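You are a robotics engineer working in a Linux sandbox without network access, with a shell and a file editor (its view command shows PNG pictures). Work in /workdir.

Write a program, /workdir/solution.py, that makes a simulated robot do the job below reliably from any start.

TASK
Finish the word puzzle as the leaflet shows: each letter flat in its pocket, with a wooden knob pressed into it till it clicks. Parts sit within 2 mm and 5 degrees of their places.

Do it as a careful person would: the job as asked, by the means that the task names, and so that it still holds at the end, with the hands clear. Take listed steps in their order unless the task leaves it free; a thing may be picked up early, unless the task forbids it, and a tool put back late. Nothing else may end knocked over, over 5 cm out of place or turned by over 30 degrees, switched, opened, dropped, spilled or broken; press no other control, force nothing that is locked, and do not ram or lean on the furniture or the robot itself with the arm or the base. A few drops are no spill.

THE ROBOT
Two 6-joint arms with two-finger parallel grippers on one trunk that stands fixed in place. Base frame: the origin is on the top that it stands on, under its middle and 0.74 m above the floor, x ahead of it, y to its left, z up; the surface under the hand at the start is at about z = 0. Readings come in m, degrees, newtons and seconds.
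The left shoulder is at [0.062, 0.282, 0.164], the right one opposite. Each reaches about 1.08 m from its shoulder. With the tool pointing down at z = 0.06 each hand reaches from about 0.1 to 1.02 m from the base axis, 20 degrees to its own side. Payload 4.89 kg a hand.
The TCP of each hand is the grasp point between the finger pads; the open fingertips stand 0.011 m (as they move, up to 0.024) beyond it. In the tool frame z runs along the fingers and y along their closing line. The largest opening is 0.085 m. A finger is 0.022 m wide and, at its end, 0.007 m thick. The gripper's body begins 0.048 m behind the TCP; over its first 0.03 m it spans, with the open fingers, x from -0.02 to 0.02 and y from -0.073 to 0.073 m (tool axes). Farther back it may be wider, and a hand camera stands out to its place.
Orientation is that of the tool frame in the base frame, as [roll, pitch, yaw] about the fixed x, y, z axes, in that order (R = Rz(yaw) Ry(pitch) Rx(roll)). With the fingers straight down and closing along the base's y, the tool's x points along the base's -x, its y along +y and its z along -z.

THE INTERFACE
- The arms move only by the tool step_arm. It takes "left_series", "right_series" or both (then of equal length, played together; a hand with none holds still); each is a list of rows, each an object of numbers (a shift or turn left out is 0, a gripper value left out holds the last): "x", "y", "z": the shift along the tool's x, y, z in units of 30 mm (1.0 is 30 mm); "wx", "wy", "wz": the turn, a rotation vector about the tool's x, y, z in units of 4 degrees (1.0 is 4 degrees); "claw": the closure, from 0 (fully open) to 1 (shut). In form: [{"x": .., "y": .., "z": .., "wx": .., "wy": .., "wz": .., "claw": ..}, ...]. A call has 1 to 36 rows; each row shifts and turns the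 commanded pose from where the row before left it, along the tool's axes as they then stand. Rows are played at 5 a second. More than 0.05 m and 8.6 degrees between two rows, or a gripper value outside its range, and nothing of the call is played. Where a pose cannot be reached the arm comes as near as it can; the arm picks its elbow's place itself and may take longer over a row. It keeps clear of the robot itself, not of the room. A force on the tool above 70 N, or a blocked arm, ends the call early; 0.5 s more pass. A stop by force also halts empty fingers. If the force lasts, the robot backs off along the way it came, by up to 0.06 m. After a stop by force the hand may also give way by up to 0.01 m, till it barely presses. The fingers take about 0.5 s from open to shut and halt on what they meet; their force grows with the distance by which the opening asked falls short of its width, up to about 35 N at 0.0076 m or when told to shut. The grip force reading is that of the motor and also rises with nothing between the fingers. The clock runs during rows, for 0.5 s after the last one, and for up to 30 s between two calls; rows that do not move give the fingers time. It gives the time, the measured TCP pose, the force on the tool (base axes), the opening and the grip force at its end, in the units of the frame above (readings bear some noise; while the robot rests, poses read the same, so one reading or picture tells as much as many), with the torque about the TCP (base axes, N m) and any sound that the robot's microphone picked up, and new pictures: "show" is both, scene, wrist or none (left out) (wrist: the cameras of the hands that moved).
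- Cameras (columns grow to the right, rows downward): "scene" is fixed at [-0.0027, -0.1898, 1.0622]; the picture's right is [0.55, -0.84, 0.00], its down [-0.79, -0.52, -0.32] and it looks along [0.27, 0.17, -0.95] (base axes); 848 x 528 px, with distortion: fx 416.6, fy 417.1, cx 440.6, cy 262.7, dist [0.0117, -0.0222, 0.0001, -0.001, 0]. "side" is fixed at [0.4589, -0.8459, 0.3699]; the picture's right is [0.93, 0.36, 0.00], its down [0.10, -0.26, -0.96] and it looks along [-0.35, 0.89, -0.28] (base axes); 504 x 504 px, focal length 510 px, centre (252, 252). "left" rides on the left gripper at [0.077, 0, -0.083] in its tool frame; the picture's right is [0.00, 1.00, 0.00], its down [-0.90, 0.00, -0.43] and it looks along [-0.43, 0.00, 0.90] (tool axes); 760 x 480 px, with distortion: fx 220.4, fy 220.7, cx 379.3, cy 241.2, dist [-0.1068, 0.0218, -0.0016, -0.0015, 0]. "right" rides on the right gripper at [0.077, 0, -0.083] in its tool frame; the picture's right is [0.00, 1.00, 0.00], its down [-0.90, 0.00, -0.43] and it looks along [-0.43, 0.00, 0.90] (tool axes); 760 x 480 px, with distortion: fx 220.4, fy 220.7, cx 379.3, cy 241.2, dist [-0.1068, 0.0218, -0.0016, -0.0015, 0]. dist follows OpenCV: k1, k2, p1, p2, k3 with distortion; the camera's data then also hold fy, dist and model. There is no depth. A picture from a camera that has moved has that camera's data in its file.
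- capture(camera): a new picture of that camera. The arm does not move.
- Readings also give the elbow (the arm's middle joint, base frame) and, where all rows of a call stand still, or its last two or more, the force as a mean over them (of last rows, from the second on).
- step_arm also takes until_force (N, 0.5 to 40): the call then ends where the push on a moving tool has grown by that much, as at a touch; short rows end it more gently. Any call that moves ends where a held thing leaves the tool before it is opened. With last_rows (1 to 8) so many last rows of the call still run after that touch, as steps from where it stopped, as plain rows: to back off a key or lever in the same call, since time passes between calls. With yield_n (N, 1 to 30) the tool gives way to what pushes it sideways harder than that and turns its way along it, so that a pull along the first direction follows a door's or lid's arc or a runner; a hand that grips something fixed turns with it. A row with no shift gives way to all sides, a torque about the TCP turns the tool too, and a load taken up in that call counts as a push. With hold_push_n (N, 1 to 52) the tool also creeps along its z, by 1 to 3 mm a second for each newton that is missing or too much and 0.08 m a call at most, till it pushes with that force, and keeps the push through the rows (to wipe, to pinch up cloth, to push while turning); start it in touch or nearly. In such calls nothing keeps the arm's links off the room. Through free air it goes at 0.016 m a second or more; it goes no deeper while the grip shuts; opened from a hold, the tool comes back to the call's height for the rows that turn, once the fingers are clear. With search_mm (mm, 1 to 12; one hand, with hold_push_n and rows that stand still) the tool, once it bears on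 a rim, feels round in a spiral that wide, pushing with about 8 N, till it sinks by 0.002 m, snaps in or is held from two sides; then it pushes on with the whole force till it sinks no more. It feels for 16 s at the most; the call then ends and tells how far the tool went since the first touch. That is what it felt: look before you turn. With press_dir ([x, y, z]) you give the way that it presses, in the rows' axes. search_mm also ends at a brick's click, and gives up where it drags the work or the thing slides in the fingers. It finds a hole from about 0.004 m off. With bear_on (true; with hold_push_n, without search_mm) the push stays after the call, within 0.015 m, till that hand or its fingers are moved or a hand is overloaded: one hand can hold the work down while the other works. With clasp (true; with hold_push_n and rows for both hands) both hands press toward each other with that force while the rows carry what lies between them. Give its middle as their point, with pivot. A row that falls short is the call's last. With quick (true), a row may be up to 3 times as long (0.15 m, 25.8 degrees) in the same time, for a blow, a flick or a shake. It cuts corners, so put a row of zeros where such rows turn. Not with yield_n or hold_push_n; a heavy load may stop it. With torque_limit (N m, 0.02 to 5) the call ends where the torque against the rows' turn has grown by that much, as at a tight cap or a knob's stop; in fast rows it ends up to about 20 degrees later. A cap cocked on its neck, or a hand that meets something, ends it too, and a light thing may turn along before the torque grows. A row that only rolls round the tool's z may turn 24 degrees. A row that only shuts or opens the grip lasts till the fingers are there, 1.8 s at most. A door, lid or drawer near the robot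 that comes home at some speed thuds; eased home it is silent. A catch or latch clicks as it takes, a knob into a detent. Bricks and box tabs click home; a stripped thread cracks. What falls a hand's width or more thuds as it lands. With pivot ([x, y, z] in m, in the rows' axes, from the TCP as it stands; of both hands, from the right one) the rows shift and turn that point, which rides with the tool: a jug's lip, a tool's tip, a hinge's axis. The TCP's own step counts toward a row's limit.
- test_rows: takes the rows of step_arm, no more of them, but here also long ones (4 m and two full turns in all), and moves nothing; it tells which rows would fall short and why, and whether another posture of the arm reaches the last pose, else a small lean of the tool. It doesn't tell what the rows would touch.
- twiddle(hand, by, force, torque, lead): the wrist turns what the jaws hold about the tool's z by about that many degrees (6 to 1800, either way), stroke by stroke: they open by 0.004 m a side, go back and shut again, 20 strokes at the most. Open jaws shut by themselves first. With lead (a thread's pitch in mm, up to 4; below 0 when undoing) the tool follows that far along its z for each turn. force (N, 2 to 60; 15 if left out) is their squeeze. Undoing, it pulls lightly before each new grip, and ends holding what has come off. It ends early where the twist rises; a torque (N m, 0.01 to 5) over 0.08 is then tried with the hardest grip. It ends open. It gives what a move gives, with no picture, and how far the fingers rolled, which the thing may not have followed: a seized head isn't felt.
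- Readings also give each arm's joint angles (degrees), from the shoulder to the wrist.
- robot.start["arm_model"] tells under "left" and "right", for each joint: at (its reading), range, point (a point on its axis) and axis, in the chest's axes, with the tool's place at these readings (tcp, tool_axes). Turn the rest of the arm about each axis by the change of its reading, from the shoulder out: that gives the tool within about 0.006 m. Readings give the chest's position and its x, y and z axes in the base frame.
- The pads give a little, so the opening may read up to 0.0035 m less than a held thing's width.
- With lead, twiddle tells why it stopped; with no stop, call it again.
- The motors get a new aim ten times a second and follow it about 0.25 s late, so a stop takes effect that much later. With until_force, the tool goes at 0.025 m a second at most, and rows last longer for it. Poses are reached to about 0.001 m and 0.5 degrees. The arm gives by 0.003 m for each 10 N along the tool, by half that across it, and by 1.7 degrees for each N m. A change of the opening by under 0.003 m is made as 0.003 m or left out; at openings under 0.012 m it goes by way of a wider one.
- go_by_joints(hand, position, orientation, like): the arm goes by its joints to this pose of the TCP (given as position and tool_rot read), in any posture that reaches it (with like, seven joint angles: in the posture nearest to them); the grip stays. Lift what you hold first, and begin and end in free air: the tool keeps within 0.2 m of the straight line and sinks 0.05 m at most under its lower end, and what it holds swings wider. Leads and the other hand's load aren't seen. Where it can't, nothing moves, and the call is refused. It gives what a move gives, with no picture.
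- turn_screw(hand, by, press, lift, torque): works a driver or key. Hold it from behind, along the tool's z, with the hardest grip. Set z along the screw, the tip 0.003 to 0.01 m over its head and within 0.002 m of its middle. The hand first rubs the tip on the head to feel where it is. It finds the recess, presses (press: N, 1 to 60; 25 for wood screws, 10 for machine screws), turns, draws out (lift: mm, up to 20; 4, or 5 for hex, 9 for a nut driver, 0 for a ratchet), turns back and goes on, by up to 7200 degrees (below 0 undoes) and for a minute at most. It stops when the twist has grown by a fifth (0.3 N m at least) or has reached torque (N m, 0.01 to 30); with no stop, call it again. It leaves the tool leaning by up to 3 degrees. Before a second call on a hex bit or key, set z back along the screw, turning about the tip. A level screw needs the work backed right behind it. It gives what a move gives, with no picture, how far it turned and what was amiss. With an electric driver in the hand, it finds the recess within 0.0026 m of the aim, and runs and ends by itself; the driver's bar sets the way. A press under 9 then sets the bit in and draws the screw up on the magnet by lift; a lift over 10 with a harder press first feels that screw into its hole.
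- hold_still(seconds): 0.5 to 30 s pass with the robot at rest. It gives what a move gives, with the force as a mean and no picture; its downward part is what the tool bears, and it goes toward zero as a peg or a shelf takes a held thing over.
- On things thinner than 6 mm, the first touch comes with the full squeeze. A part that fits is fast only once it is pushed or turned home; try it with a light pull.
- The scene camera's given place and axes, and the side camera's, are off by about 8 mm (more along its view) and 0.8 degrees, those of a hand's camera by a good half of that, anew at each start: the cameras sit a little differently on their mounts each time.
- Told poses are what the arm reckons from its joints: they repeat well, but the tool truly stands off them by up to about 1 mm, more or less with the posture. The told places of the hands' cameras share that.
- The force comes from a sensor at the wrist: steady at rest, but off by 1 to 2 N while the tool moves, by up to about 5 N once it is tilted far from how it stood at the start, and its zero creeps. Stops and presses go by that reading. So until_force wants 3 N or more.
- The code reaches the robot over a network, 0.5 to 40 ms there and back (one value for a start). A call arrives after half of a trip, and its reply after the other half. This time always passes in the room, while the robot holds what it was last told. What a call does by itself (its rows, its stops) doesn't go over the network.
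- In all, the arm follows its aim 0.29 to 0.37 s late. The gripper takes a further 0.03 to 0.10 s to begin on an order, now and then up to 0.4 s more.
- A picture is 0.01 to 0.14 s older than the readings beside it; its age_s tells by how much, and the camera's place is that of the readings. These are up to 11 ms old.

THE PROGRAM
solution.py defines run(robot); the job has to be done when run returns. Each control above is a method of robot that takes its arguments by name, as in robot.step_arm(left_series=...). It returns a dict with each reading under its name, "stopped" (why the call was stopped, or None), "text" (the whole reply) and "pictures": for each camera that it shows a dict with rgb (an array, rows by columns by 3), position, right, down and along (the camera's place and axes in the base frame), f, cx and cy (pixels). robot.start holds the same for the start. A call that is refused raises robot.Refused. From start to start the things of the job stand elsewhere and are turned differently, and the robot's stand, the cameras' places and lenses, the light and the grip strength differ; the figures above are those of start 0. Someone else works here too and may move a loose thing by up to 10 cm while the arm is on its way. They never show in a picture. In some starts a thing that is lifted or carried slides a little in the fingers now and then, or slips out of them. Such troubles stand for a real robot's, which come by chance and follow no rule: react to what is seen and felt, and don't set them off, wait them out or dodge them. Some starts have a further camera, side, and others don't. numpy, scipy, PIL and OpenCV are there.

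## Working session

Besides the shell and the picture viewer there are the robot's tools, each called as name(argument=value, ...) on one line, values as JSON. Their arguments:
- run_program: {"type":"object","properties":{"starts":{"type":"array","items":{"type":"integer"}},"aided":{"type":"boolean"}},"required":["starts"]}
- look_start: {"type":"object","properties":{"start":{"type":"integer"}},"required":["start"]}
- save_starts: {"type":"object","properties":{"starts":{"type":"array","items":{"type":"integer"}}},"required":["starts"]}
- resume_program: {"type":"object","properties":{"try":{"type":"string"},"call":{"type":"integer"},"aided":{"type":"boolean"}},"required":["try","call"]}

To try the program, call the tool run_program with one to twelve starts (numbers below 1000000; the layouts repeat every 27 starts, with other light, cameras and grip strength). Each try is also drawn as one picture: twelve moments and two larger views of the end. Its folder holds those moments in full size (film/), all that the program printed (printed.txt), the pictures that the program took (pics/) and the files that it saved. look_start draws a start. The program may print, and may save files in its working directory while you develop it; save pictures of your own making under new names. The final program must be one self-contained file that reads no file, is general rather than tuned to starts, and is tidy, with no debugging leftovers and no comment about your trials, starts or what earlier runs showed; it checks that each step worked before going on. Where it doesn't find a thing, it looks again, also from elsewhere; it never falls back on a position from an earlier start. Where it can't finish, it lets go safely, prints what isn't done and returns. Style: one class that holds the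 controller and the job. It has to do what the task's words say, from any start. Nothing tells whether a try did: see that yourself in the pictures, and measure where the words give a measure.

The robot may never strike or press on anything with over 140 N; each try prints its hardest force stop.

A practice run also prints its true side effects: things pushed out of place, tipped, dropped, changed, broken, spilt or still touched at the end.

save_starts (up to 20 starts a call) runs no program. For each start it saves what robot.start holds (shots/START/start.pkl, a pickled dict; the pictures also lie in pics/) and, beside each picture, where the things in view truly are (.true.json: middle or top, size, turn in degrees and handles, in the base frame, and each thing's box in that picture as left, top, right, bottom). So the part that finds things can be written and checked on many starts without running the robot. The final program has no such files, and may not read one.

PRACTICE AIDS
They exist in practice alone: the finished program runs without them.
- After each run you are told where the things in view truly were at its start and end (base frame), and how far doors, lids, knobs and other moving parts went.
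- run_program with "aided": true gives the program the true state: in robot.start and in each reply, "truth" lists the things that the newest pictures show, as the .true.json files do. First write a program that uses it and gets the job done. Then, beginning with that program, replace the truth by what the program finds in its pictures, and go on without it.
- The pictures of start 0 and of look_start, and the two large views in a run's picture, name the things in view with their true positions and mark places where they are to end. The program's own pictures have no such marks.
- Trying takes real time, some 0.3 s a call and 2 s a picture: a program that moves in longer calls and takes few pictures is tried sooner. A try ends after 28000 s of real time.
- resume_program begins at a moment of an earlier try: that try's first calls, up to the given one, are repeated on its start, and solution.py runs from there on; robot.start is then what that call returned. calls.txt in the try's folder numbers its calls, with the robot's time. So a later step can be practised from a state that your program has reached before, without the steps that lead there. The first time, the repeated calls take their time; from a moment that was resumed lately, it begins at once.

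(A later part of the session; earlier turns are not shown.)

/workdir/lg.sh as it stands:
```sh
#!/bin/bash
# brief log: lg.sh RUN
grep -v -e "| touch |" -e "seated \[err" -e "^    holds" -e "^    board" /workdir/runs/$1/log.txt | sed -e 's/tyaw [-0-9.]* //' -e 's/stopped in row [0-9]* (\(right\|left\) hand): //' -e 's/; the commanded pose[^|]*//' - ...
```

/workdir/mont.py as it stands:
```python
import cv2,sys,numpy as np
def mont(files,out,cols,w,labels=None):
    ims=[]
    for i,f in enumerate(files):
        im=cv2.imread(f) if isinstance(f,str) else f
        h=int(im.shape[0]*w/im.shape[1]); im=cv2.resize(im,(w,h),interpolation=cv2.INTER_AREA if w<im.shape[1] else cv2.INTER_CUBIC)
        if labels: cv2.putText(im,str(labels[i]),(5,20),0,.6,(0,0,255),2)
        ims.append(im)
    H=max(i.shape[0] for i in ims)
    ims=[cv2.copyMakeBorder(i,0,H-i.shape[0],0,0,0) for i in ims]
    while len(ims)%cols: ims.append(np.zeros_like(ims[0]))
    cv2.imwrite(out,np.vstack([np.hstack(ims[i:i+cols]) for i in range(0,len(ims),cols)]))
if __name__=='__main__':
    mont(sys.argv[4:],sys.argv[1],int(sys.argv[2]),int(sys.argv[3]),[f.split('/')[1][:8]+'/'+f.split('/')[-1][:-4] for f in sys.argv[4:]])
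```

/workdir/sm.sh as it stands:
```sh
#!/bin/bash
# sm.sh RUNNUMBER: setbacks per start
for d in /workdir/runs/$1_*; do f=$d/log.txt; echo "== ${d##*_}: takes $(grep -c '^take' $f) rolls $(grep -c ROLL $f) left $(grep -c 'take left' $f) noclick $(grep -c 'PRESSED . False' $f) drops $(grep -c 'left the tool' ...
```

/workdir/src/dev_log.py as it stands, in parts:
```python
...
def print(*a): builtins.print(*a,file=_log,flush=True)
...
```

run_program(starts=[126,127,128,129,130,131,132,133,134,136,137,142])

```text
start 126: the program ran to its end; ended at 716 s after 450 calls; force stops 0; side effects: none; picture: runs/030_start126/film.png
truly, at the start (base frame, m): red letter middle [0.35, -0.035, 0.006], turned 6.0 degrees; yellow letter middle [0.184, 0.388, 0.006], turned 90.0 degrees; green letter middle [0.489, 0.337, 0.006], turned -91.0 degrees; blue letter middle [0.476, 0.022, 0.006], turned -112.0 degrees; wooden knob middle [0.39, 0.304, 0.006], turned 168.0 degrees; wooden knob middle [0.289, 0.082, 0.013], turned 119.0 degrees; wooden knob middle [0.422, 0.158, 0.006], turned 52.0 degrees; wooden knob middle [0.212, -0.089, 0.006], turned -51.0 degrees; brown supply box middle [0.62, 0.68, 0.05], turned -85.0 degrees; knob block middle [0.385, 0.16, 0.009], turned -90.0 degrees; puzzle board middle [0.265, 0.16, 0.006], turned -90.0 degrees; leaflet middle [0.665, 0.116, 0.133], turned -90.0 degrees; white supply box middle [0.35, 0.66, 0.028], turned -87.0 degrees
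truly, at the end (base frame, m): red letter middle [0.265, 0.259, 0.011], turned -91.0 degrees; yellow letter middle [0.266, 0.197, 0.011], turned -90.0 degrees; green letter middle [0.265, 0.129, 0.011], turned -90.0 degrees; blue letter middle [0.264, 0.065, 0.011], turned -90.0 degrees; wooden knob middle [0.258, 0.211, 0.024], turned 179.0 degrees; wooden knob middle [0.279, 0.129, 0.024], turned -15.0 degrees; wooden knob middle [0.259, 0.274, 0.024], turned -135.0 degrees; wooden knob middle [0.264, 0.065, 0.024], turned 45.0 degrees; puzzle board middle [0.265, 0.161, 0.006], turned -90.0 degrees; knob block middle [0.385, 0.16, 0.009], turned -90.0 degrees; leaflet middle [0.665, 0.116, 0.133], turned -90.0 degrees
done PLAY t 716.3 pics 105 cpu 64

start 127: the program ran to its end; ended at 590 s after 393 calls; force stops 0; side effects: none; picture: runs/030_start127/film.png
truly, at the start (base frame, m): red letter middle [0.322, -0.123, 0.006], turned -91.0 degrees; yellow letter middle [0.302, 0.384, 0.006], turned 136.0 degrees; green letter middle [0.438, 0.303, 0.006], turned 7.0 degrees; blue letter middle [0.103, -0.008, 0.006], turned 26.0 degrees; wooden knob middle [0.486, -0.009, 0.006], turned -27.0 degrees; wooden knob middle [0.279, -0.015, 0.018], turned 153.0 degrees; wooden knob middle [0.378, 0.235, 0.007], turned -34.0 degrees; wooden knob middle [0.396, -0.166, 0.006], turned 13.0 degrees; brown supply box middle [0.62, 0.63, 0.05], turned -85.0 degrees; white supply box middle [0.35, 0.61, 0.028], turned -87.0 degrees; leaflet middle [0.627, 0.18, 0.133], turned -95.0 degrees; white supply box middle [0.61, -0.42, 0.05], turned -92.0 degrees; knob block middle [0.385, 0.11, 0.009], turned -90.0 degrees
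truly, at the end (base frame, m): red letter middle [0.264, 0.209, 0.011], turned -89.0 degrees; yellow letter middle [0.264, 0.146, 0.011], turned -90.0 degrees; green letter middle [0.265, 0.078, 0.011], turned -90.0 degrees; blue letter middle [0.265, 0.015, 0.011], turned -91.0 degrees; wooden knob middle [0.265, 0.015, 0.024], turned 45.0 degrees; wooden knob middle [0.257, 0.16, 0.024], turned 0.0 degrees; wooden knob middle [0.279, 0.078, 0.024], turned 33.0 degrees; wooden knob middle [0.258, 0.223, 0.024], turned -45.0 degrees; puzzle board middle [0.264, 0.111, 0.006], turned -90.0 degrees; knob block middle [0.385, 0.11, 0.009], turned -90.0 degrees; leaflet middle [0.627, 0.18, 0.133], turned -95.0 degrees
done PLAY t 590.4 pics 86 cpu 46

start 128: the program ran to its end; ended at 618 s after 408 calls; force stops 0; side effects: none; picture: runs/030_start128/film.png
truly, at the start (base frame, m): red letter middle [0.425, -0.033, 0.006], turned 99.0 degrees; yellow letter middle [0.053, 0.281, 0.006], turned -3.0 degrees; green letter middle [0.298, 0.308, 0.006], turned -164.0 degrees; blue letter middle [0.215, -0.204, 0.006], turned 102.0 degrees; wooden knob middle [0.148, 0.213, 0.006], turned 121.0 degrees; wooden knob middle [0.166, -0.126, 0.006], turned 74.0 degrees; wooden knob middle [0.093, 0.083, 0.007], turned -158.0 degrees; wooden knob middle [0.373, -0.16, 0.006], turned -72.0 degrees; brown supply box middle [0.57, 0.58, 0.05], turned -85.0 degrees; leaflet middle [0.597, 0.048, 0.133], turned -93.0 degrees; knob block middle [0.335, 0.06, 0.009], turned -90.0 degrees; puzzle board middle [0.215, 0.06, 0.006], turned -90.0 degrees; white supply box middle [0.3, 0.56, 0.028], turned -87.0 degrees
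truly, at the end (base frame, m): red letter middle [0.215, 0.159, 0.011], turned -91.0 degrees; yellow letter middle [0.216, 0.096, 0.011], turned -90.0 degrees; green letter middle [0.215, 0.028, 0.011], turned -90.0 degrees; blue letter middle [0.215, -0.035, 0.011], turned -90.0 degrees; wooden knob middle [0.209, 0.174, 0.024], turned -18.0 degrees; wooden knob middle [0.229, 0.028, 0.024], turned -45.0 degrees; wooden knob middle [0.208, 0.11, 0.024], turned 95.0 degrees; wooden knob middle [0.215, -0.035, 0.024], turned -150.0 degrees; puzzle board middle [0.215, 0.061, 0.006], turned -90.0 degrees; knob block middle [0.335, 0.06, 0.009], turned -90.0 degrees; leaflet middle [0.597, 0.048, 0.133], turned -93.0 degrees
done PLAY t 617.8 pics 93 cpu 43

start 129: the program ran to its end; ended at 666 s after 435 calls; force stops 0; side effects: none; picture: runs/030_start129/film.png
truly, at the start (base frame, m): red letter middle [0.111, -0.14, 0.006], turned -153.0 degrees; yellow letter middle [0.198, 0.352, 0.006], turned 1.0 degrees; green letter middle [0.276, 0.343, 0.006], turned 158.0 degrees; blue letter middle [0.256, -0.114, 0.006], turned -1.0 degrees; wooden knob middle [0.168, 0.136, 0.006], turned 72.0 degrees; wooden knob middle [0.238, 0.156, 0.014], turned -54.0 degrees; wooden knob middle [0.195, 0.042, 0.006], turned -133.0 degrees; wooden knob middle [0.404, 0.244, 0.006], turned 159.0 degrees; leaflet middle [0.606, 0.16, 0.133], turned -75.0 degrees; brown supply box middle [0.62, 0.63, 0.05], turned -85.0 degrees; white supply box middle [0.35, 0.61, 0.028], turned -87.0 degrees; knob block middle [0.371, 0.216, 0.009], turned -98.0 degrees; puzzle board middle [0.265, 0.11, 0.006], turned -90.0 degrees
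truly, at the end (base frame, m): red letter middle [0.267, 0.209, 0.011], turned -90.0 degrees; yellow letter middle [0.266, 0.145, 0.011], turned -90.0 degrees; green letter middle [0.266, 0.079, 0.011], turned -90.0 degrees; blue letter middle [0.265, 0.014, 0.011], turned -90.0 degrees; wooden knob middle [0.261, 0.224, 0.024], turned -105.0 degrees; wooden knob middle [0.259, 0.159, 0.024], turned -15.0 degrees; wooden knob middle [0.279, 0.079, 0.024], turned 91.0 degrees; wooden knob middle [0.265, 0.015, 0.024], turned 149.0 degrees; knob block middle [0.371, 0.216, 0.009], turned -98.0 degrees; puzzle board middle [0.266, 0.111, 0.006], turned -90.0 degrees; leaflet middle [0.606, 0.16, 0.133], turned -75.0 degrees
done PLAY t 666.1 pics 93 cpu 49

start 130: the program ran to its end; ended at 682 s after 465 calls; force stops 0; side effects: none; picture: runs/030_start130/film.png
truly, at the start (base frame, m): red letter middle [0.103, -0.091, 0.006], turned -41.0 degrees; yellow letter middle [0.271, 0.337, 0.006], turned -142.0 degrees; green letter middle [0.341, 0.189, 0.006], turned 171.0 degrees; blue letter middle [0.353, -0.238, 0.006], turned -169.0 degrees; wooden knob middle [0.103, -0.081, 0.017], turned -115.0 degrees; wooden knob middle [0.391, 0.087, 0.006], turned -73.0 degrees; wooden knob middle [0.281, -0.203, 0.006], turned -25.0 degrees; wooden knob middle [0.191, 0.238, 0.006], turned 73.0 degrees; leaflet middle [0.538, 0.16, 0.133], turned -89.0 degrees; white supply box middle [0.56, -0.47, 0.05], turned -92.0 degrees; knob block middle [0.353, 0.01, 0.009], turned -85.0 degrees
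truly, at the end (base frame, m): red letter middle [0.216, 0.159, 0.011], turned -91.0 degrees; yellow letter middle [0.216, 0.095, 0.011], turned -90.0 degrees; green letter middle [0.216, 0.028, 0.011], turned -90.0 degrees; blue letter middle [0.216, -0.036, 0.011], turned -91.0 degrees; wooden knob middle [0.21, 0.173, 0.024], turned -75.0 degrees; wooden knob middle [0.23, 0.028, 0.024], turned 120.0 degrees; wooden knob middle [0.216, -0.036, 0.024], turned 30.0 degrees; wooden knob middle [0.208, 0.109, 0.024], turned 14.0 degrees; puzzle board middle [0.216, 0.06, 0.006], turned -90.0 degrees; knob block middle [0.353, 0.01, 0.009], turned -85.0 degrees; leaflet middle [0.538, 0.16, 0.133], turned -89.0 degrees
done PLAY t 682.3 pics 94 cpu 46

start 131: the program ran to its end; ended at 793 s after 549 calls; force stops 0; side effects: none; picture: runs/030_start131/film.png
truly, at the start (base frame, m): red letter middle [0.137, -0.282, 0.006], turned -124.0 degrees; yellow letter middle [0.078, 0.244, 0.006], turned -48.0 degrees; green letter middle [0.261, 0.348, 0.006], turned -42.0 degrees; blue letter middle [0.306, -0.164, 0.006], turned -137.0 degrees; wooden knob middle [0.402, 0.256, 0.006], turned 19.0 degrees; wooden knob middle [0.069, 0.219, 0.017], turned -143.0 degrees; wooden knob middle [0.413, 0.2, 0.006], turned -37.0 degrees; wooden knob middle [0.18, -0.099, 0.006], turned -31.0 degrees; brown supply box middle [0.57, 0.58, 0.05], turned -85.0 degrees; leaflet middle [0.586, 0.107, 0.133], turned -90.0 degrees; white supply box middle [0.3, 0.56, 0.028], turned -87.0 degrees; knob block middle [0.335, 0.06, 0.009], turned -90.0 degrees
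truly, at the end (base frame, m): red letter middle [0.216, 0.157, 0.011], turned -90.0 degrees; yellow letter middle [0.216, 0.095, 0.011], turned -90.0 degrees; green letter middle [0.216, 0.028, 0.011], turned -89.0 degrees; blue letter middle [0.216, -0.037, 0.011], turned -90.0 degrees; wooden knob middle [0.23, 0.028, 0.024], turned 128.0 degrees; wooden knob middle [0.21, 0.172, 0.024], turned 47.0 degrees; wooden knob middle [0.216, -0.037, 0.024], turned 91.0 degrees; wooden knob middle [0.208, 0.109, 0.024], turned 13.0 degrees; puzzle board middle [0.216, 0.06, 0.006], turned -90.0 degrees; knob block middle [0.335, 0.06, 0.009], turned -90.0 degrees; leaflet middle [0.586, 0.107, 0.133], turned -90.0 degrees
done PLAY t 792.7 pics 111 cpu 58

start 132: the program ran to its end; ended at 678 s after 447 calls; force stops 0; side effects: none; picture: runs/030_start132/film.png
truly, at the start (base frame, m): red letter middle [0.043, -0.109, 0.006], turned -1.0 degrees; yellow letter middle [-0.007, 0.164, 0.006], turned 91.0 degrees; green letter middle [0.329, 0.213, 0.006], turned -31.0 degrees; blue letter middle [0.262, -0.147, 0.006], turned -81.0 degrees; wooden knob middle [0.118, -0.131, 0.006], turned -37.0 degrees; wooden knob middle [0.22, 0.216, 0.006], turned 68.0 degrees; wooden knob middle [0.156, 0.259, 0.006], turned 30.0 degrees; wooden knob middle [0.097, 0.144, 0.006], turned -157.0 degrees; leaflet middle [0.55, 0.09, 0.133], turned -94.0 degrees; brown supply box middle [0.52, 0.58, 0.05], turned -85.0 degrees; knob block middle [0.285, 0.06, 0.009], turned -90.0 degrees; white supply box middle [0.25, 0.56, 0.028], turned -87.0 degrees; puzzle board middle [0.165, 0.06, 0.006], turned -90.0 degrees
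truly, at the end (base frame, m): red letter middle [0.164, 0.159, 0.011], turned -91.0 degrees; yellow letter middle [0.165, 0.096, 0.011], turned -90.0 degrees; green letter middle [0.165, 0.028, 0.011], turned -90.0 degrees; blue letter middle [0.165, -0.036, 0.011], turned -90.0 degrees; wooden knob middle [0.165, -0.036, 0.024], turned -162.0 degrees; wooden knob middle [0.159, 0.174, 0.024], turned 75.0 degrees; wooden knob middle [0.179, 0.028, 0.024], turned 133.0 degrees; wooden knob middle [0.157, 0.11, 0.024], turned -106.0 degrees; puzzle board middle [0.165, 0.06, 0.006], turned -90.0 degrees; knob block middle [0.285, 0.06, 0.009], turned -90.0 degrees; leaflet middle [0.55, 0.09, 0.133], turned -94.0 degrees
done PLAY t 678.3 pics 97 cpu 53

start 133: the program ran to its end; ended at 710 s after 460 calls; force stops 0; side effects: none; picture: runs/030_start133/film.png
truly, at the start (base frame, m): red letter middle [0.066, -0.163, 0.006], turned 154.0 degrees; yellow letter middle [0.116, 0.262, 0.006], turned 23.0 degrees; green letter middle [0.203, 0.362, 0.006], turned -122.0 degrees; blue letter middle [0.316, -0.108, 0.006], turned 51.0 degrees; wooden knob middle [0.469, -0.022, 0.006], turned -127.0 degrees; wooden knob middle [0.153, 0.119, 0.006], turned 159.0 degrees; wooden knob middle [0.195, 0.016, 0.006], turned -71.0 degrees; wooden knob middle [0.374, 0.301, 0.006], turned -39.0 degrees; leaflet middle [0.632, 0.138, 0.133], turned -91.0 degrees; brown supply box middle [0.62, 0.63, 0.05], turned -85.0 degrees; knob block middle [0.385, 0.11, 0.009], turned -90.0 degrees; puzzle board middle [0.265, 0.11, 0.006], turned -90.0 degrees; white supply box middle [0.35, 0.61, 0.028], turned -87.0 degrees
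truly, at the end (base frame, m): red letter middle [0.265, 0.208, 0.011], turned -91.0 degrees; yellow letter middle [0.265, 0.144, 0.011], turned -91.0 degrees; green letter middle [0.265, 0.077, 0.011], turned -91.0 degrees; blue letter middle [0.265, 0.014, 0.011], turned -90.0 degrees; wooden knob middle [0.265, 0.014, 0.024], turned 15.0 degrees; wooden knob middle [0.259, 0.222, 0.024], turned -90.0 degrees; wooden knob middle [0.279, 0.077, 0.024], turned -74.0 degrees; wooden knob middle [0.257, 0.158, 0.024], turned 45.0 degrees; puzzle board middle [0.265, 0.11, 0.006], turned -90.0 degrees; knob block middle [0.385, 0.11, 0.009], turned -90.0 degrees; leaflet middle [0.632, 0.138, 0.133], turned -91.0 degrees
done PLAY t 710.0 pics 102 cpu 50

start 134: the program ran to its end; ended at 807 s after 544 calls; force stops 0; side effects: none; picture: runs/030_start134/film.png
truly, at the start (base frame, m): red letter middle [0.261, -0.213, 0.006], turned -66.0 degrees; yellow letter middle [0.255, 0.283, 0.006], turned 95.0 degrees; green letter middle [0.249, 0.385, 0.006], turned -125.0 degrees; blue letter middle [0.418, -0.093, 0.006], turned -17.0 degrees; wooden knob middle [0.396, -0.221, 0.006], turned -14.0 degrees; wooden knob middle [0.376, 0.202, 0.006], turned 146.0 degrees; wooden knob middle [0.281, -0.034, 0.014], turned -6.0 degrees; leaflet middle [0.584, 0.007, 0.133], turned -90.0 degrees; brown supply box middle [0.57, 0.58, 0.05], turned -85.0 degrees; white supply box middle [0.56, -0.47, 0.05], turned -92.0 degrees; knob block middle [0.335, 0.06, 0.009], turned -90.0 degrees
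truly, at the end (base frame, m): red letter middle [0.214, 0.16, 0.011], turned -90.0 degrees; yellow letter middle [0.215, 0.096, 0.011], turned -90.0 degrees; green letter middle [0.214, 0.029, 0.011], turned -90.0 degrees; blue letter middle [0.214, -0.035, 0.011], turned -90.0 degrees; wooden knob middle [0.214, -0.035, 0.024], turned 75.0 degrees; wooden knob middle [0.208, 0.174, 0.024], turned 150.0 degrees; wooden knob middle [0.208, 0.11, 0.024], turned 74.0 degrees; wooden knob middle [0.228, 0.029, 0.024], turned -70.0 degrees; puzzle board middle [0.215, 0.061, 0.006], turned -90.0 degrees; knob block middle [0.335, 0.06, 0.009], turned -90.0 degrees; leaflet middle [0.584, 0.007, 0.133], turned -90.0 degrees
done PLAY t 806.8 pics 117 cpu 67

start 136: the program ran to its end; ended at 823 s after 572 calls; force stops 0; side effects: none; picture: runs/030_start136/film.png
truly, at the start (base frame, m): red letter middle [0.113, -0.002, 0.006], turned 92.0 degrees; yellow letter middle [0.456, 0.186, 0.006], turned 177.0 degrees; green letter middle [0.445, 0.444, 0.006], turned 171.0 degrees; blue letter middle [0.342, -0.01, 0.006], turned -152.0 degrees; wooden knob middle [0.23, 0.002, 0.006], turned -126.0 degrees; wooden knob middle [0.154, 0.325, 0.006], turned -108.0 degrees; wooden knob middle [0.243, 0.166, 0.016], turned -32.0 degrees; wooden knob middle [0.271, 0.448, 0.006], turned -148.0 degrees; leaflet middle [0.629, 0.234, 0.133], turned -98.0 degrees; brown supply box middle [0.62, 0.73, 0.05], turned -85.0 degrees; white supply box middle [0.35, 0.71, 0.028], turned -87.0 degrees; knob block middle [0.385, 0.21, 0.009], turned -90.0 degrees; puzzle board middle [0.265, 0.21, 0.006], turned -90.0 degrees
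truly, at the end (base frame, m): red letter middle [0.266, 0.309, 0.011], turned -91.0 degrees; yellow letter middle [0.265, 0.245, 0.011], turned -91.0 degrees; green letter middle [0.266, 0.179, 0.011], turned -89.0 degrees; blue letter middle [0.266, 0.115, 0.011], turned -90.0 degrees; wooden knob middle [0.26, 0.323, 0.024], turned -75.0 degrees; wooden knob middle [0.258, 0.259, 0.024], turned -75.0 degrees; wooden knob middle [0.28, 0.179, 0.024], turned -8.0 degrees; wooden knob middle [0.266, 0.115, 0.024], turned 16.0 degrees; puzzle board middle [0.266, 0.211, 0.006], turned -90.0 degrees; knob block middle [0.385, 0.21, 0.009], turned -90.0 degrees; leaflet middle [0.629, 0.234, 0.133], turned -98.0 degrees
done PLAY t 823.5 pics 120 cpu 57

start 137: the program ran to its end; ended at 1705 s after 785 calls; force stops 0; side effects: none; picture: runs/030_start137/film.png
truly, at the start (base frame, m): red letter middle [0.046, -0.095, 0.006], turned -77.0 degrees; yellow letter middle [0.083, 0.203, 0.006], turned 25.0 degrees; green letter middle [0.287, 0.325, 0.006], turned 72.0 degrees; blue letter middle [0.378, -0.126, 0.006], turned -7.0 degrees; wooden knob middle [0.103, -0.118, 0.006], turned -122.0 degrees; wooden knob middle [0.365, 0.214, 0.006], turned -136.0 degrees; wooden knob middle [0.399, 0.043, 0.006], turned -82.0 degrees; wooden knob middle [0.399, 0.141, 0.006], turned -26.0 degrees; leaflet middle [0.572, 0.09, 0.133], turned -83.0 degrees; brown supply box middle [0.57, 0.58, 0.05], turned -85.0 degrees; knob block middle [0.335, 0.06, 0.009], turned -90.0 degrees; white supply box middle [0.56, -0.47, 0.05], turned -92.0 degrees
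truly, at the end (base frame, m): red letter middle [0.215, 0.159, 0.011], turned -91.0 degrees; yellow letter middle [0.215, 0.096, 0.011], turned -90.0 degrees; green letter middle [0.214, 0.029, 0.011], turned -90.0 degrees; blue letter middle [0.214, -0.035, 0.011], turned -91.0 degrees; wooden knob middle [0.21, 0.174, 0.024], turned -106.0 degrees; wooden knob middle [0.207, 0.11, 0.024], turned 30.0 degrees; wooden knob middle [0.054, -0.031, 0.007], turned 105.0 degrees; wooden knob middle [0.228, 0.029, 0.024], turned 105.0 degrees; puzzle board middle [0.215, 0.061, 0.006], turned -90.0 degrees; knob block middle [0.335, 0.06, 0.009], turned -90.0 degrees
done PLA t 1705.4 pics 218 cpu 106

start 142: the program ran to its end; ended at 973 s after 630 calls; force stops 0; side effects: none; picture: runs/030_start142/film.png
truly, at the start (base frame, m): red letter middle [0.367, -0.044, 0.006], turned 11.0 degrees; yellow letter middle [0.372, 0.131, 0.006], turned 19.0 degrees; green letter middle [0.34, 0.261, 0.006], turned 49.0 degrees; blue letter middle [0.265, -0.223, 0.006], turned 36.0 degrees; wooden knob middle [0.088, 0.17, 0.006], turned 155.0 degrees; wooden knob middle [0.294, -0.138, 0.006], turned 11.0 degrees; wooden knob middle [0.076, -0.175, 0.006], turned 134.0 degrees; wooden knob middle [0.215, 0.129, 0.017], turned -174.0 degrees; brown supply box middle [0.52, 0.58, 0.05], turned -85.0 degrees; leaflet middle [0.534, 0.109, 0.133], turned -93.0 degrees; white supply box middle [0.25, 0.56, 0.028], turned -87.0 degrees; white supply box middle [0.51, -0.47, 0.05], turned -92.0 degrees; knob block middle [0.285, 0.06, 0.009], turned -90.0 degrees
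truly, at the end (base frame, m): red letter middle [0.166, 0.158, 0.011], turned -90.0 degrees; yellow letter middle [0.165, 0.095, 0.011], turned -90.0 degrees; green letter middle [0.166, 0.029, 0.011], turned -90.0 degrees; blue letter middle [0.166, -0.036, 0.011], turned -90.0 degrees; wooden knob middle [0.158, 0.109, 0.024], turned 14.0 degrees; wooden knob middle [0.166, -0.036, 0.024], turned 45.0 degrees; wooden knob middle [0.18, 0.029, 0.024], turned -59.0 degrees; wooden knob middle [0.16, 0.173, 0.024], turned -61.0 degrees; puzzle board middle [0.165, 0.06, 0.006], turned -90.0 degrees; knob block middle [0.285, 0.06, 0.009], turned -90.0 degrees; leaflet middle [0.534, 0.109, 0.133], turned -93.0 degrees
done PLAY t 972.8 pics 144 cpu 82
```

```bash
cd /workdir && ./sm.sh 030; ./lg.sh 030_start137 150 | grep -v "hold_push\|^ lower short .* press" | head -110
```

```text
== start126: takes 13 rolls 0 left 0 noclick 0 drops 2 scans 1 tf 2 pecks 8 lay 5
      2  P: the arm did not get where it was going.
== start127: takes 10 rolls 0 left 0 noclick 0 drops 0 scans 1 tf 0 pecks 8 lay 4
== start128: takes 11 rolls 0 left 0 noclick 0 drops 0 scans 1 tf 0 pecks 8 lay 4
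      1  L: the grip is not the one planned.
== start129: takes 11 rolls 1 left 0 noclick 0 drops 0 scans 1 tf 1 pecks 10 lay 4
      1  L: the arm did not get where it was going.
== start130: takes 11 rolls 0 left 0 noclick 0 drops 1 scans 1 tf 1 pecks 18 lay 5
      1  Y: the arm did not get where it was going.
== start131: takes 14 rolls 0 left 0 noclick 0 drops 1 scans 1 tf 0 pecks 12 lay 9
      1  L: a part has slipped out.
== start132: takes 12 rolls 0 left 0 noclick 0 drops 0 scans 1 tf 0 pecks 10 lay 4
== start133: takes 14 rolls 0 left 0 noclick 0 drops 0 scans 1 tf 0 pecks 8 lay 4
      3  A: the fingers came down on something.
== start134: takes 16 rolls 0 left 0 noclick 0 drops 2 scans 1 tf 0 pecks 15 lay 4
      1  A: a part has slipped out.
      1  Y: the fingers came down on something.
      2  Y: the grip is not the one planned.
== start136: takes 17 rolls 0 left 0 noclick 0 drops 2 scans 1 tf 1 pecks 10 lay 7
      2  L: the grip is not the one planned.
      1  L: the arm did not get where it was going.
      1  L: the grip is not the one planned.
== start137: takes 27 rolls 0 left 16 noclick 0 drops 1 scans 2 tf 1 pecks 10 lay 4
      1  Y: the arm did not get where it was going.
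     16  Y: the hand was held up on its way down.
== start142: takes 19 rolls 0 left 0 noclick 0 drops 2 scans 2 tf 1 pecks 12 lay 4
      1  Y: a part has slipped out.
      1  Y: the arm did not get where it was going.
calibrate right 5 B(214.0,61.1,-0.0 y-90.2 d-0.0 r0.0) [ 3.8 1.1 0.6 -0.5 -0.5 -0.2]
scan 11 P(41.4,-78.9,-0.0 y-77.6 d0.0 r0.0) L(70.1,198.5,-0.0 y25.0 d-0.0 r-0.0) A(285.8,325.0,-0.0 y71.9 d-0.0 r0.0) Y(375.6,-124.5,-0.0 y-6.8 d-0.0 
inspect [ 46. -87.9 5.5] v11-13 t62.5
 knob(97.7,-109.7,7.5 y-55.9 d7.6) 
inspect [ -2.8 -107.7 5.5] v14-16 t69.0
 P(-7.0,-99.1,-0.0 y-79.5 d0.0 r0.0) 
take right P(-7.0,-99.1,-0.0 y-79.5 d0.0 r0.0) az-80 lean0 w65.0 open77.0 cost2.4 v17
 <come 0.99> lower short -0.3 take
 <look 0.98> <look 0.98> in hand v18 w65.5 [ 0.1 0.1 -0. -0.2 -0.5 0.2] P(213.8,174.3,55.0 y-89.8 d-0.4 r-0.4) 
 lower short 5.5 lay_in
inspect [216.9 164.5 13.9] v19-21 t106.1
 P(214.2,174.5,5.0 y-90.9 d-0.0 r0.0) seated 
inspect [ 102.2 -116.3 6.4] v22-24 t115.8
 P(214.2,174.5,5.0 y-90.9 d-0.0 r0.0) seated 
 knob(97.7,-109.5,8.1 y-56.3 d7.5) 
take right knob(97.7,-109.5,8.1 y-56.3 d7.5) az-56 lean0 w15.0 open27.0 cost0.0 v25
 <come 0.98> lower short 0.0 take
 lower short 3.8 set_down
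inspect [ 229.9 -180. 6.6] v26-28 t148.2
 knob(230.0,-172.6,7.5 y-91.8 d6.7) 
take right knob(230.0,-172.6,7.5 y-91.8 d6.7) az-92 lean52 w15.0 open27.0 cost3.2 v29
 <come 1.00> lower short 0.2 take
 <look 0.93> <look 0.94> in hand v30 w14.5 [ 0.8 -0.2 0. 0. -0.1 -0.1] knob(208.3,174.7,90.3 y61.0 d89.8) 
 lower short 6.3 stand_in
 lower short 3.9 stand_in
inspect [216.7 164.8 10.5] v31-33 t194.4
 P(214.6,174.2,5.0 y-91.1 d-0.0 r0.0) seated 
 knob(208.8,174.9,38.5 y118.7 d88.6) 
press P
 ASTRAY [ 1.7 1. 10.8 0. -0. -0. ] [ 63.4 26.1 102.2 128.8 90.2 -26.8]
PRESSED P True 217.8
inspect [ 78.7 194.8 5.5] v34-36 t224.9
 P(214.6,174.2,5.0 y-91.1 d-0.0 r0.0) seated 
 L(70.1,198.1,-0.0 y25.1 d0.0 r0.0) 
take right L(70.1,198.1,-0.0 y25.1 d0.0 r0.0) az-65 lean0 w15.5 open27.5 cost0.8 v37
 <come 0.99> lower short 0.3 take
 <look 1.00> <look 1.00> in hand v38 w15.6 [-1. -0.6 0. 0.4 0.2 -0.3] L(213.0,110.4,55.2 y-90.9 d0.5 r0.5) 
 lower short 1.9 lay_in
inspect [207.6 104. 10.4] v39-41 t262.1
 L(214.3,110.3,5.0 y-90.7 d-0.0 r0.0) seated 
inspect [363. 213.1 7. ] v42-44 t269.7
 L(214.3,110.3,5.0 y-90.7 d-0.0 r0.0) seated 
 knob(361.0,223.4,7.8 y-69.0 d7.2) 
 knob(397.8,150.8,7.7 y-92.5 d7.7) 
take right knob(361.0,223.4,7.8 y-69.0 d7.2) az-69 lean52 w15.0 open27.0 cost3.2 v45
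 <come 1.00> lower short -0.0 take
 <look 0.94> <look 0.95> in hand v46 w14.5 [ 1.2 0.2 0.1 0. -0.3 0.9] knob(205.7,111.3,87.6 y112.7 d89.2) 
 lower short 6.1 stand_in
 lower short 2.7 stand_in
inspect [207.3 104.1 10.5] v47-49 t321.3
 L(214.0,110.8,5.0 y-90.0 d-0.0 r0.0) seated 
 knob(206.3,111.3,37.3 y170.3 d88.5) 
press L
PRESSED L True 342.4
inspect [290. 323.6 5.5] v50-52 t348.6
 L(214.0,110.8,5.0 y-90.0 d-0.0 r0.0) seated 
 A(286.0,326.1,-0.0 y72.0 d-0.0 r0.0) 
take right A(286.0,326.1,-0.0 y72.0 d-0.0 r0.0) az5 lean0 w53.9 open65.9 cost0.4 v53
 <come 0.97> lower short -0.3 take
 <look 0.99> <look 0.99> in hand v54 w54.1 [-1.4 0.8 0. 0.1 -0.1 0.7] A(214.5,30.6,55.5 y-89.5 d-0.3 r0.2) 
 lower short 2.1 lay_in
inspect [209.7 29.1 10.6] v55-57 t381.1
 A(213.3,29.5,5.0 y-90.4 d-0.0 r0.0) seated 
inspect [397.5 142.9 6.7] v58-60 t390.7
 A(213.3,29.5,5.0 y-90.4 d-0.0 r0.0) seated 
 knob(397.9,151.5,7.6 y-92.3 d7.0) 
take right knob(397.9,151.5,7.6 y-92.3 d7.0) az-92 lean52 w15.0 open27.0 cost3.1 v61
 <come 1.00> lower short -0.9 take
 <look 0.94> <look 0.93> in hand v62 w14.5 [ 0.8 0. 0. -0. -0. 0.2] knob(227.2,29.5,86.9 y138.3 d89.7) 
 lower short 5.6 stand_in
 lower short 5.2 stand_in
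 lower short 4.0 stand_in
inspect [208.9 29.5 10.5] v63-65 t447.7
 A(213.1,30.0,5.0 y-90.1 d-0.0 r0.0) seated 
 knob(227.5,29.5,36.3 y-36.9 d82.8) 
press A
 ASTRAY [ 0.5 -1.3 9.1 0.6 0.2 0. ] [ 53.4 11.1 123.6 134.7 89.9 98.6]
PRESSED A True 474.4
inspect [ 376.2 -119.4 5.5] v66-68 t481.4
 A(213.1,30.0,5.0 y-90.1 d-0.0 r0.0) seated 
 Y(377.6,-123.8,-0.0 y-6.7 d-0.0 r-0.0) 
take right Y(377.6,-123.8,-0.0 y-6.7 d-0.0 r-0.0) az-97 lean0 w15.5 open27.5 cost0.4 v69
 <come 0.89> lower short 0.1 take
 <look 0.95> <look 0.97> in hand v70 w15.6 [-0.5 -0.6 -0. -0.4 -0. 0.1] Y(213.2,-33.7,54.5 y-90.2 d0.2 r-0.3) 
 lower short 2.4 lay_in
inspect [218.7 -34.5 10.8] v71-73 t520.2
 Y(213.3,-33.4,5.0 y-90.3 d-0.0 r0.0) seated 
inspect [393. 45.1 7. ] v74-76 t527.6
 Y(213.3,-33.4,5.0 y-90.3 d-0.0 r0.0) seated 
 knob(389.7,47.0,8.0 y-15.3 d7.1) 
take right knob(389.7,47.0,8.0 y-15.3 d7.1) az-15 lean45 w15.0 open27.0 cost4.3 v77
 <come 1.00> lower short 0.4 take
 <look 0.93> <look 0.98> in hand v78 w14.5 [ 0.6 0.6 0. -0. -0.1 2. ] knob(212.1,-32.1,88.1 y84.3 d88.2) 
 lower short 7.1 stand_in
 lower short 4.4 stand_in
 lower short 4.0 stand_in
inspect [218.4 -33.4 10.5] v79-81 t587.2
 Y(213.2,-34.4,5.0 y-90.6 d-0.0 r0.0) seated 
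 knob(242.5,-35.1,18.1 y-125.5 d-15.4) 
take right knob(242.5,-35.1,18.1 y-125.5 d-15.4) az-125 lean0 w12.0 open24.0 cost4.8 v82
 <come 0.78> lower short 0.3 take
 lower short 6.8 set_down
inspect [ 350.3 -119.3 9.1] v83-85 t621.0
 knob(354.1,-115.7,8.0 y-149.4 d6.4) 
take right knob(354.1,-115.7,8.0 y-149.4 d6.4) az-149 lean45 w15.0 open27.0 cost4.4 v86
 <come 1.00> lower short 0.0 take
 send | the held thing left the tool| [243. -32.9 98.2] w0.0 [-0.3 -0.1 1.6]
 travel failed [ 43.7 18.4 105.1 85.9 81.7 -169.4]
Setback at the Y: the arm did not get where it was going.
inspect [227.4 -41.3 40. ] v87-89 t649.2
```

```bash
cd /workdir && ./lg.sh 030_start137 190 | grep -v "hold_push\|^ lower short .* press" | sed -n '110,150p'; grep -n "ASTRAY" runs/030_start137/log.txt | tail -18 | cut -c1-150
```

```text
inspect [227.4 -41.3 40. ] v87-89 t649.2
 Y(213.4,-34.3,5.0 y-90.6 d-0.0 r0.0) seated 
inspect [357. 65.1 17.3] v90-92 t656.5
 Y(213.4,-34.3,5.0 y-90.6 d-0.0 r0.0) seated 
 block(334.7,61.4,-0.0 y-90.1 d0.0 r-0.0) 
scan 8 P(214.6,174.2,5.0 y-91.1 d-0.0 r0.0) L(214.0,110.8,5.0 y-90.0 d-0.0 r0.0) A(213.1,30.0,5.0 y-90.1 d-0.0 r0.0) Y(213.4,-34.3,5.0 y-90.6 d-0.0 r0.0) block(334.7,61.4,-0.0 y-90.1 d0.0 r-
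inspect [ 43.5 -28. 7. ] v101-103 t689.6
 Y(213.4,-34.3,5.0 y-90.6 d-0.0 r0.0) seated 
 block(334.7,61.4,-0.0 y-90.1 d0.0 r-0.0) 
 knob(44.9,-33.5,8.0 y24.6 d6.2) 
calibrate left 5 B(214.9,60.8,-0.0 y-90.1 d-0.0 r0.0) [ 0.8 2.5 -3.5 -0.2 0.3 0.2]
inspect [ 52.2 -30.2 7.1] v109-111 t737.8
 Y(213.4,-34.3,5.0 y-90.6 d-0.0 r0.0) seated 
 block(334.7,61.4,-0.0 y-90.1 d0.0 r-0.0) 
 knob(45.4,-34.0,8.5 y24.0 d6.5) 
take left knob(45.4,-34.0,8.5 y24.0 d6.5) az114 lean52 w28.3 open40.3 cost7.5 v112
 <come 0.98> ASTRAY [ 21.6 0.4 -17.8 -0.1 -0.2 -0.3] [71.1 33.7 89.9 71.9 86.1 3.4]
Setback at the Y: the hand was held up on its way down.
inspect [ 52.6 -30.8 7.6] v113-115 t767.8
 knob(44.3,-33.1,8.0 y24.4 d6.0) 
inspect [ 51.6 -29.9 7.2] v116-118 t796.0
 knob(45.3,-34.2,8.5 y24.3 d6.1) 
take left knob(45.3,-34.2,8.5 y24.3 d6.1) az-54 lean-40 w28.3 open40.3 cost9.5 v119
 <come 1.00> ASTRAY [-12.8 -0.2 -14.3 -0.1 -0. -0.2] [ 67.9 25.5 100.9 87.3 80.8 -168.8]
Setback at the Y: the hand was held up on its way down.
inspect [ 52.6 -31.1 7.7] v120-122 t837.3
 knob(44.6,-33.3,8.1 y24.5 d6.3) 
inspect [ 51.9 -30. 7.2] v123-125 t866.0
 knob(45.3,-34.2,8.3 y24.8 d6.2) 
take left knob(45.3,-34.2,8.3 y24.8 d6.2) az115 lean52 w28.3 open40.3 cost11.9 v126
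 <come 1.00> ASTRAY [ 22.7 0. -17.9 0.1 0.2 -0.1] [70.8 33.7 89.9 71.5 85.5 3.6]
Setback at the Y: the hand was held up on its way down.
inspect [ 52.5 -30.7 7.5] v127-129 t899.9
 knob(44.6,-33.3,8.4 y24.2 d5.6) 
inspect [ 51.8 -30. 7.6] v130-132 t929.4
 knob(45.3,-34.3,8.4 y24.4 d6.3) 
take left knob(45.3,-34.3,8.4 y24.4 d6.3) az-54 lean-40 w28.3 open40.3 cost15.1 v133
 <come 1.00> ASTRAY [-12.7 -0.5 -15.9 -0.4 0. -0.1] [ 67.8 25. 101.3 87.2 80.5 -168.9]
Setback at the Y: the hand was held up on its way down.
inspect [ 52.2 -30.6 7.5] v134-136 t971.1
 knob(44.5,-33.1,8.0 y24.3 d6.5) 
51:    ASTRAY [ 1.7  1.  10.8  0.  -0.  -0. ] [ 63.4  26.1 102.2 128.8  90.2 -26.8]
136:    ASTRAY [ 0.5 -1.3  9.1  0.6  0.2  0. ] [ 53.4  11.1 123.6 134.7  89.9  98.6]
205: <come 0.98>    ASTRAY [ 21.6   0.4 -17.8  -0.1  -0.2  -0.3] [71.1 33.7 89.9 71.9 86.1  3.4]
212: <come 1.00>    ASTRAY [-12.8  -0.2 -14.3  -0.1  -0.   -0.2] [  67.9   25.5  100.9   87.3   80.8 -168.8]
219: <come 1.00>    ASTRAY [ 22.7   0.  -17.9   0.1   0.2  -0.1] [70.8 33.7 89.9 71.5 85.5  3.6]
226: <come 1.00>    ASTRAY [-12.7  -0.5 -15.9  -0.4   0.   -0.1] [  67.8   25.   101.3   87.2   80.5 -168.9]
233: <come 0.98>    ASTRAY [ 16.3   0.8 -18.8   0.    0.   -0.2] [71.2 26.1 98.4 84.8 86.2  4.7]
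240: <come 1.00>    ASTRAY [-13.2   0.2 -15.6  -0.   -0.1  -0.1] [  68.1   25.6  100.5   86.9   81.1 -169.3]
247: <come 0.99>    ASTRAY [ 22.4  -0.2 -18.    0.1   0.   -0. ] [71.  33.6 90.  71.7 85.6  3.4]
254: <come 1.00>    ASTRAY [ 16.   -0.6 -18.9   0.2   0.3  -0.2] [71.2 26.7 97.9 84.6 86.   4.8]
261: <come 1.00>    ASTRAY [-12.   -0.1 -15.6  -0.1   0.   -0.1] [  67.9   25.6  100.8   87.3   80.7 -168.8]
268: <come 0.97>    ASTRAY [ 21.7  -0.2 -18.2   0.1  -0.1  -0. ] [71.  33.6 89.9 71.8 85.8  3.3]
275: <come 1.00>    ASTRAY [-13.7   0.1 -16.   -0.2   0.1  -0.1] [  68.    24.9  101.3   87.3   80.6 -168.7]
282: <come 1.00>    ASTRAY [-16.1  -1.4 -18.7   0.3  -0.1  -0.3] [  68.    24.6  101.4   86.8   81.  -168.5]
289: <come 1.00>    ASTRAY [ 22.7  -0.5 -18.2  -0.1   0.4  -0.1] [74.8 35.  87.6 70.3 92.2 -1.5]
296: <come 1.00>    ASTRAY [ 15.9  -0.1 -19.5  -0.1   0.2  -0.1] [71.2 26.3 98.2 84.5 86.2  4.7]
303: <come 1.00>    ASTRAY [-15.5  -0.1 -19.3  -0.1  -0.1  -0.2] [  68.1   24.8  101.2   86.7   80.8 -168.9]
310: <come 0.99>    ASTRAY [ 22.3   0.2 -17.9  -0.2  -0.1  -0.1] [71.  33.7 89.9 71.8 85.9  3.5]
```

```bash
cd /workdir && python - <<'E'
import re,glob,numpy as np
for f in sorted(glob.glob('runs/0[23]*/log.txt')):
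    L=open(f).read().split('\n'); t=None
    for i,l in enumerate(L):
        m=re.match(r'take \w+ (\w+)\(([-\d.]+),([-\d.]+)',l)
        if m: t=(m[1],float(m[2]),float(m[3]))
        if 'held thing left' in l and t and t[0]=='knob':
            p=np.array(re.search(r'\[([^\]]*)\] w',l)[1].split(),float)
            nx=[]
            for k in L[i+1:i+16]:
                if k.startswith('take'): break
                m=re.match(r'\s+knob\(([-\d.]+),([-\d.]+),([-\d.]+)',k)
                if m: nx.append(tuple(round(float(a)) for a in m.groups()))
                if k.startswith('scan'): nx.append('scan')
            print(f[5:17],'from',t[1:],'at',p,'->',nx[:3])
E
grep -n "test_rows" -r xlib.py x*.py 2>/dev/null | head -5; ls *.py | tr '\n' ' '
```

```text
020_start7/l from (238.5, 298.6) at [170.3 185.3 101. ] -> [(152, 166, 38), (91, 177, 8)]
020_start7/l from (322.8, -186.1) at [ 270.  -120.6   79.2] -> [(208, -346, 8), 'scan', (354, -125, 8)]
020_start7/l from (353.8, -125.1) at [185.5 -36.9  61.3] -> ['scan', (40, -36, 8)]
022_start15/ from (192.8, 58.6) at [188.2  68.4  39.6] -> [(196, 56, 7), (151, 259, 8)]
022_start22/ from (354.1, 185.7) at [236.5  48.4  98.6] -> [(282, -194, 8)]
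022_start22/ from (282.2, -194.3) at [ 258.3 -143.1  110.2] -> [(278, -123, 8)]
022_start22/ from (277.9, -123.0) at [270.6 -86.   73.2] -> ['scan', (310, -31, 8), (310, -30, 8)]
023_start26/ from (245.1, -40.5) at [234.4 -35.6  81.3] -> [(244, -37, 18)]
023_start26/ from (243.7, -37.4) at [232.9 -33.9  80.5] -> [(242, -37, 18)]
023_start26/ from (242.0, -37.4) at [230.8 -32.3  80.6] -> [(241, -38, 18)]
023_start39/ from (353.7, -116.2) at [303.  -73.5  84. ] -> [(301, -102, 8)]
025_start108 from (283.5, -145.8) at [241.3  12.8  59. ] -> [(232, 51, 19)]
025_start124 from (406.7, 25.1) at [394.1  75.3  77.2] -> [(305, 38, 8)]
025_start124 from (304.8, 37.9) at [314.7  53.7 189.1] -> [(406, 494, 8)]
025_start124 from (444.9, 25.3) at [302.8 205.7 113.9] -> [(353, 208, 4), (353, 208, 4)]
025_start124 from (263.8, -32.4) at [290.4  15.5  80.8] -> [(340, -37, 8), (340, -37, 8)]
030_start126 from (472.9, 113.2) at [400.3 154.2  81.6] -> [(438, 143, 8), (438, 143, 8)]
030_start126 from (437.8, 143.4) at [263.9 255.4  98.9] -> [(332, 263, 8), (332, 263, 8), (391, 295, 8)]
030_start131 from (176.2, -107.3) at [ 174.8 -110.6   75.8] -> [(186, -87, 18)]
030_start134 from (396.1, -212.6) at [ 393.8 -202.9   76.3] -> [(389, -176, 8), (389, -177, 8)]
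030_start134 from (389.4, -176.6) at [225.1  13.1  57.6] -> [(282, -34, 5)]
030_start136 from (277.8, 173.8) at [278.4 174.9  42.9] -> [(274, 172, 13)]
030_start136 from (232.6, -36.7) at [275.3 193.3  99. ] -> [(288, 178, 13)]
030_start137 from (354.1, -115.7) at [243.  -32.9  98.2] -> ['scan', (45, -34, 8)]
030_start142 from (325.3, -186.3) at [185.7 -45.5 101.1] -> ['scan', (286, -48, 8)]
x3.py:17:        r=c.robot.test_rows(**{hand+'_series':rows}); out.append((hand,T,q,r['text'])); n+=1
an1.py body.py build.py cal1.py cal2.py cal3.py d1.py d2.py ds.py dv.py e1.py e2.py e3.py e4.py ed.py exp_t.py fake.py g1.py gaps.py kin.py lay.py lv.py mont.py pv.py reg.py sets.py solution.py summ.py t1.py t10.py t11.py t2.py t3.py t4.py t5.py t6.py t7.py t8.py t9.py tg.py u1.py u10.py u11.py u12.py u13.py u14.py u15.py u16.py u17.py u18.py u19.py u2.py u20.py u21.py u22.py u23.py u24.py u25.py u26.py u27.py u28.py u29.py u3.py u30.py u31.py u32.py u33.py u34.py u35.py u36.py u4.py u40.py u41.py u5.py u6.py u7.py u8.py vc.py x1.py x2.py x3.py xlib.py xp.py 
```

```bash
cd /workdir && cat x3.py; ls -d runs/021* runs/024*; ls runs/021*/ | grep -v "^v_"; head -c 2500 runs/021*/log.txt; python lv.py 030_start137 101 102 103 109 112 119 45,-34,8,110
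```

```text
def experiment(c):
    out=[]; c.set_opening(.03)
    c.go_to_any(np.array([tool_frame(vec(.16,-.05,.12),a,30) for a in (150,165,180)]),np.zeros(3))
    for hand in ('right','left'):
      if hand=='left':
        c.take_turn('left'); c.set_opening(.03); c.go_to_any(np.array([tool_frame(vec(.16,.05,.12),a,30) for a in (-150,-165,180)]),np.zeros(3))
      rng=np.random.default_rng(1); n=0
      while n<130:
        b=rng.uniform(-110,60)*MIRROR[hand][1]; r=rng.uniform(.058,.11); p=vec(-.015,0,.022)+r*heading(b); az=rng.uniform(0,360); lean=rng.uniform(-45,68)
        T=tool_frame(p,az,lean); q=joints_for(hand,T)
        if np.isnan(q[0]): continue
        arm=arm_capsules(hand,q[None],.03); g=capsule_gap(arm,np.s_[4:],STAND,np.s_[:])[0]
        if not -.012<g<.035 or clearance(hand,q[None],.03,[])[0]<min(g-.0071,0) or abs(q-c.joints()).max()>130: continue
        back=T@frame(vec(0,0,-.08)); rows=[]; pose=c.tool()
        for goal in (back,T):
            tw=to_twist(inverse(pose)@goal); rows.append(dict(zip(("x","y","z","wx","wy","wz"),np.r_[tw[:3]/.03,tw[3:]/4].tolist()))); pose=goal
        r=c.robot.test_rows(**{hand+'_series':rows}); out.append((hand,T,q,r['text'])); n+=1
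    pickle.dump(out,open('probe.pkl','wb'))
runs/021_start7
runs/024_start26
calls.txt
film
film.png
log.txt
pics
printed.txt
probe.pkl
solution.py
```

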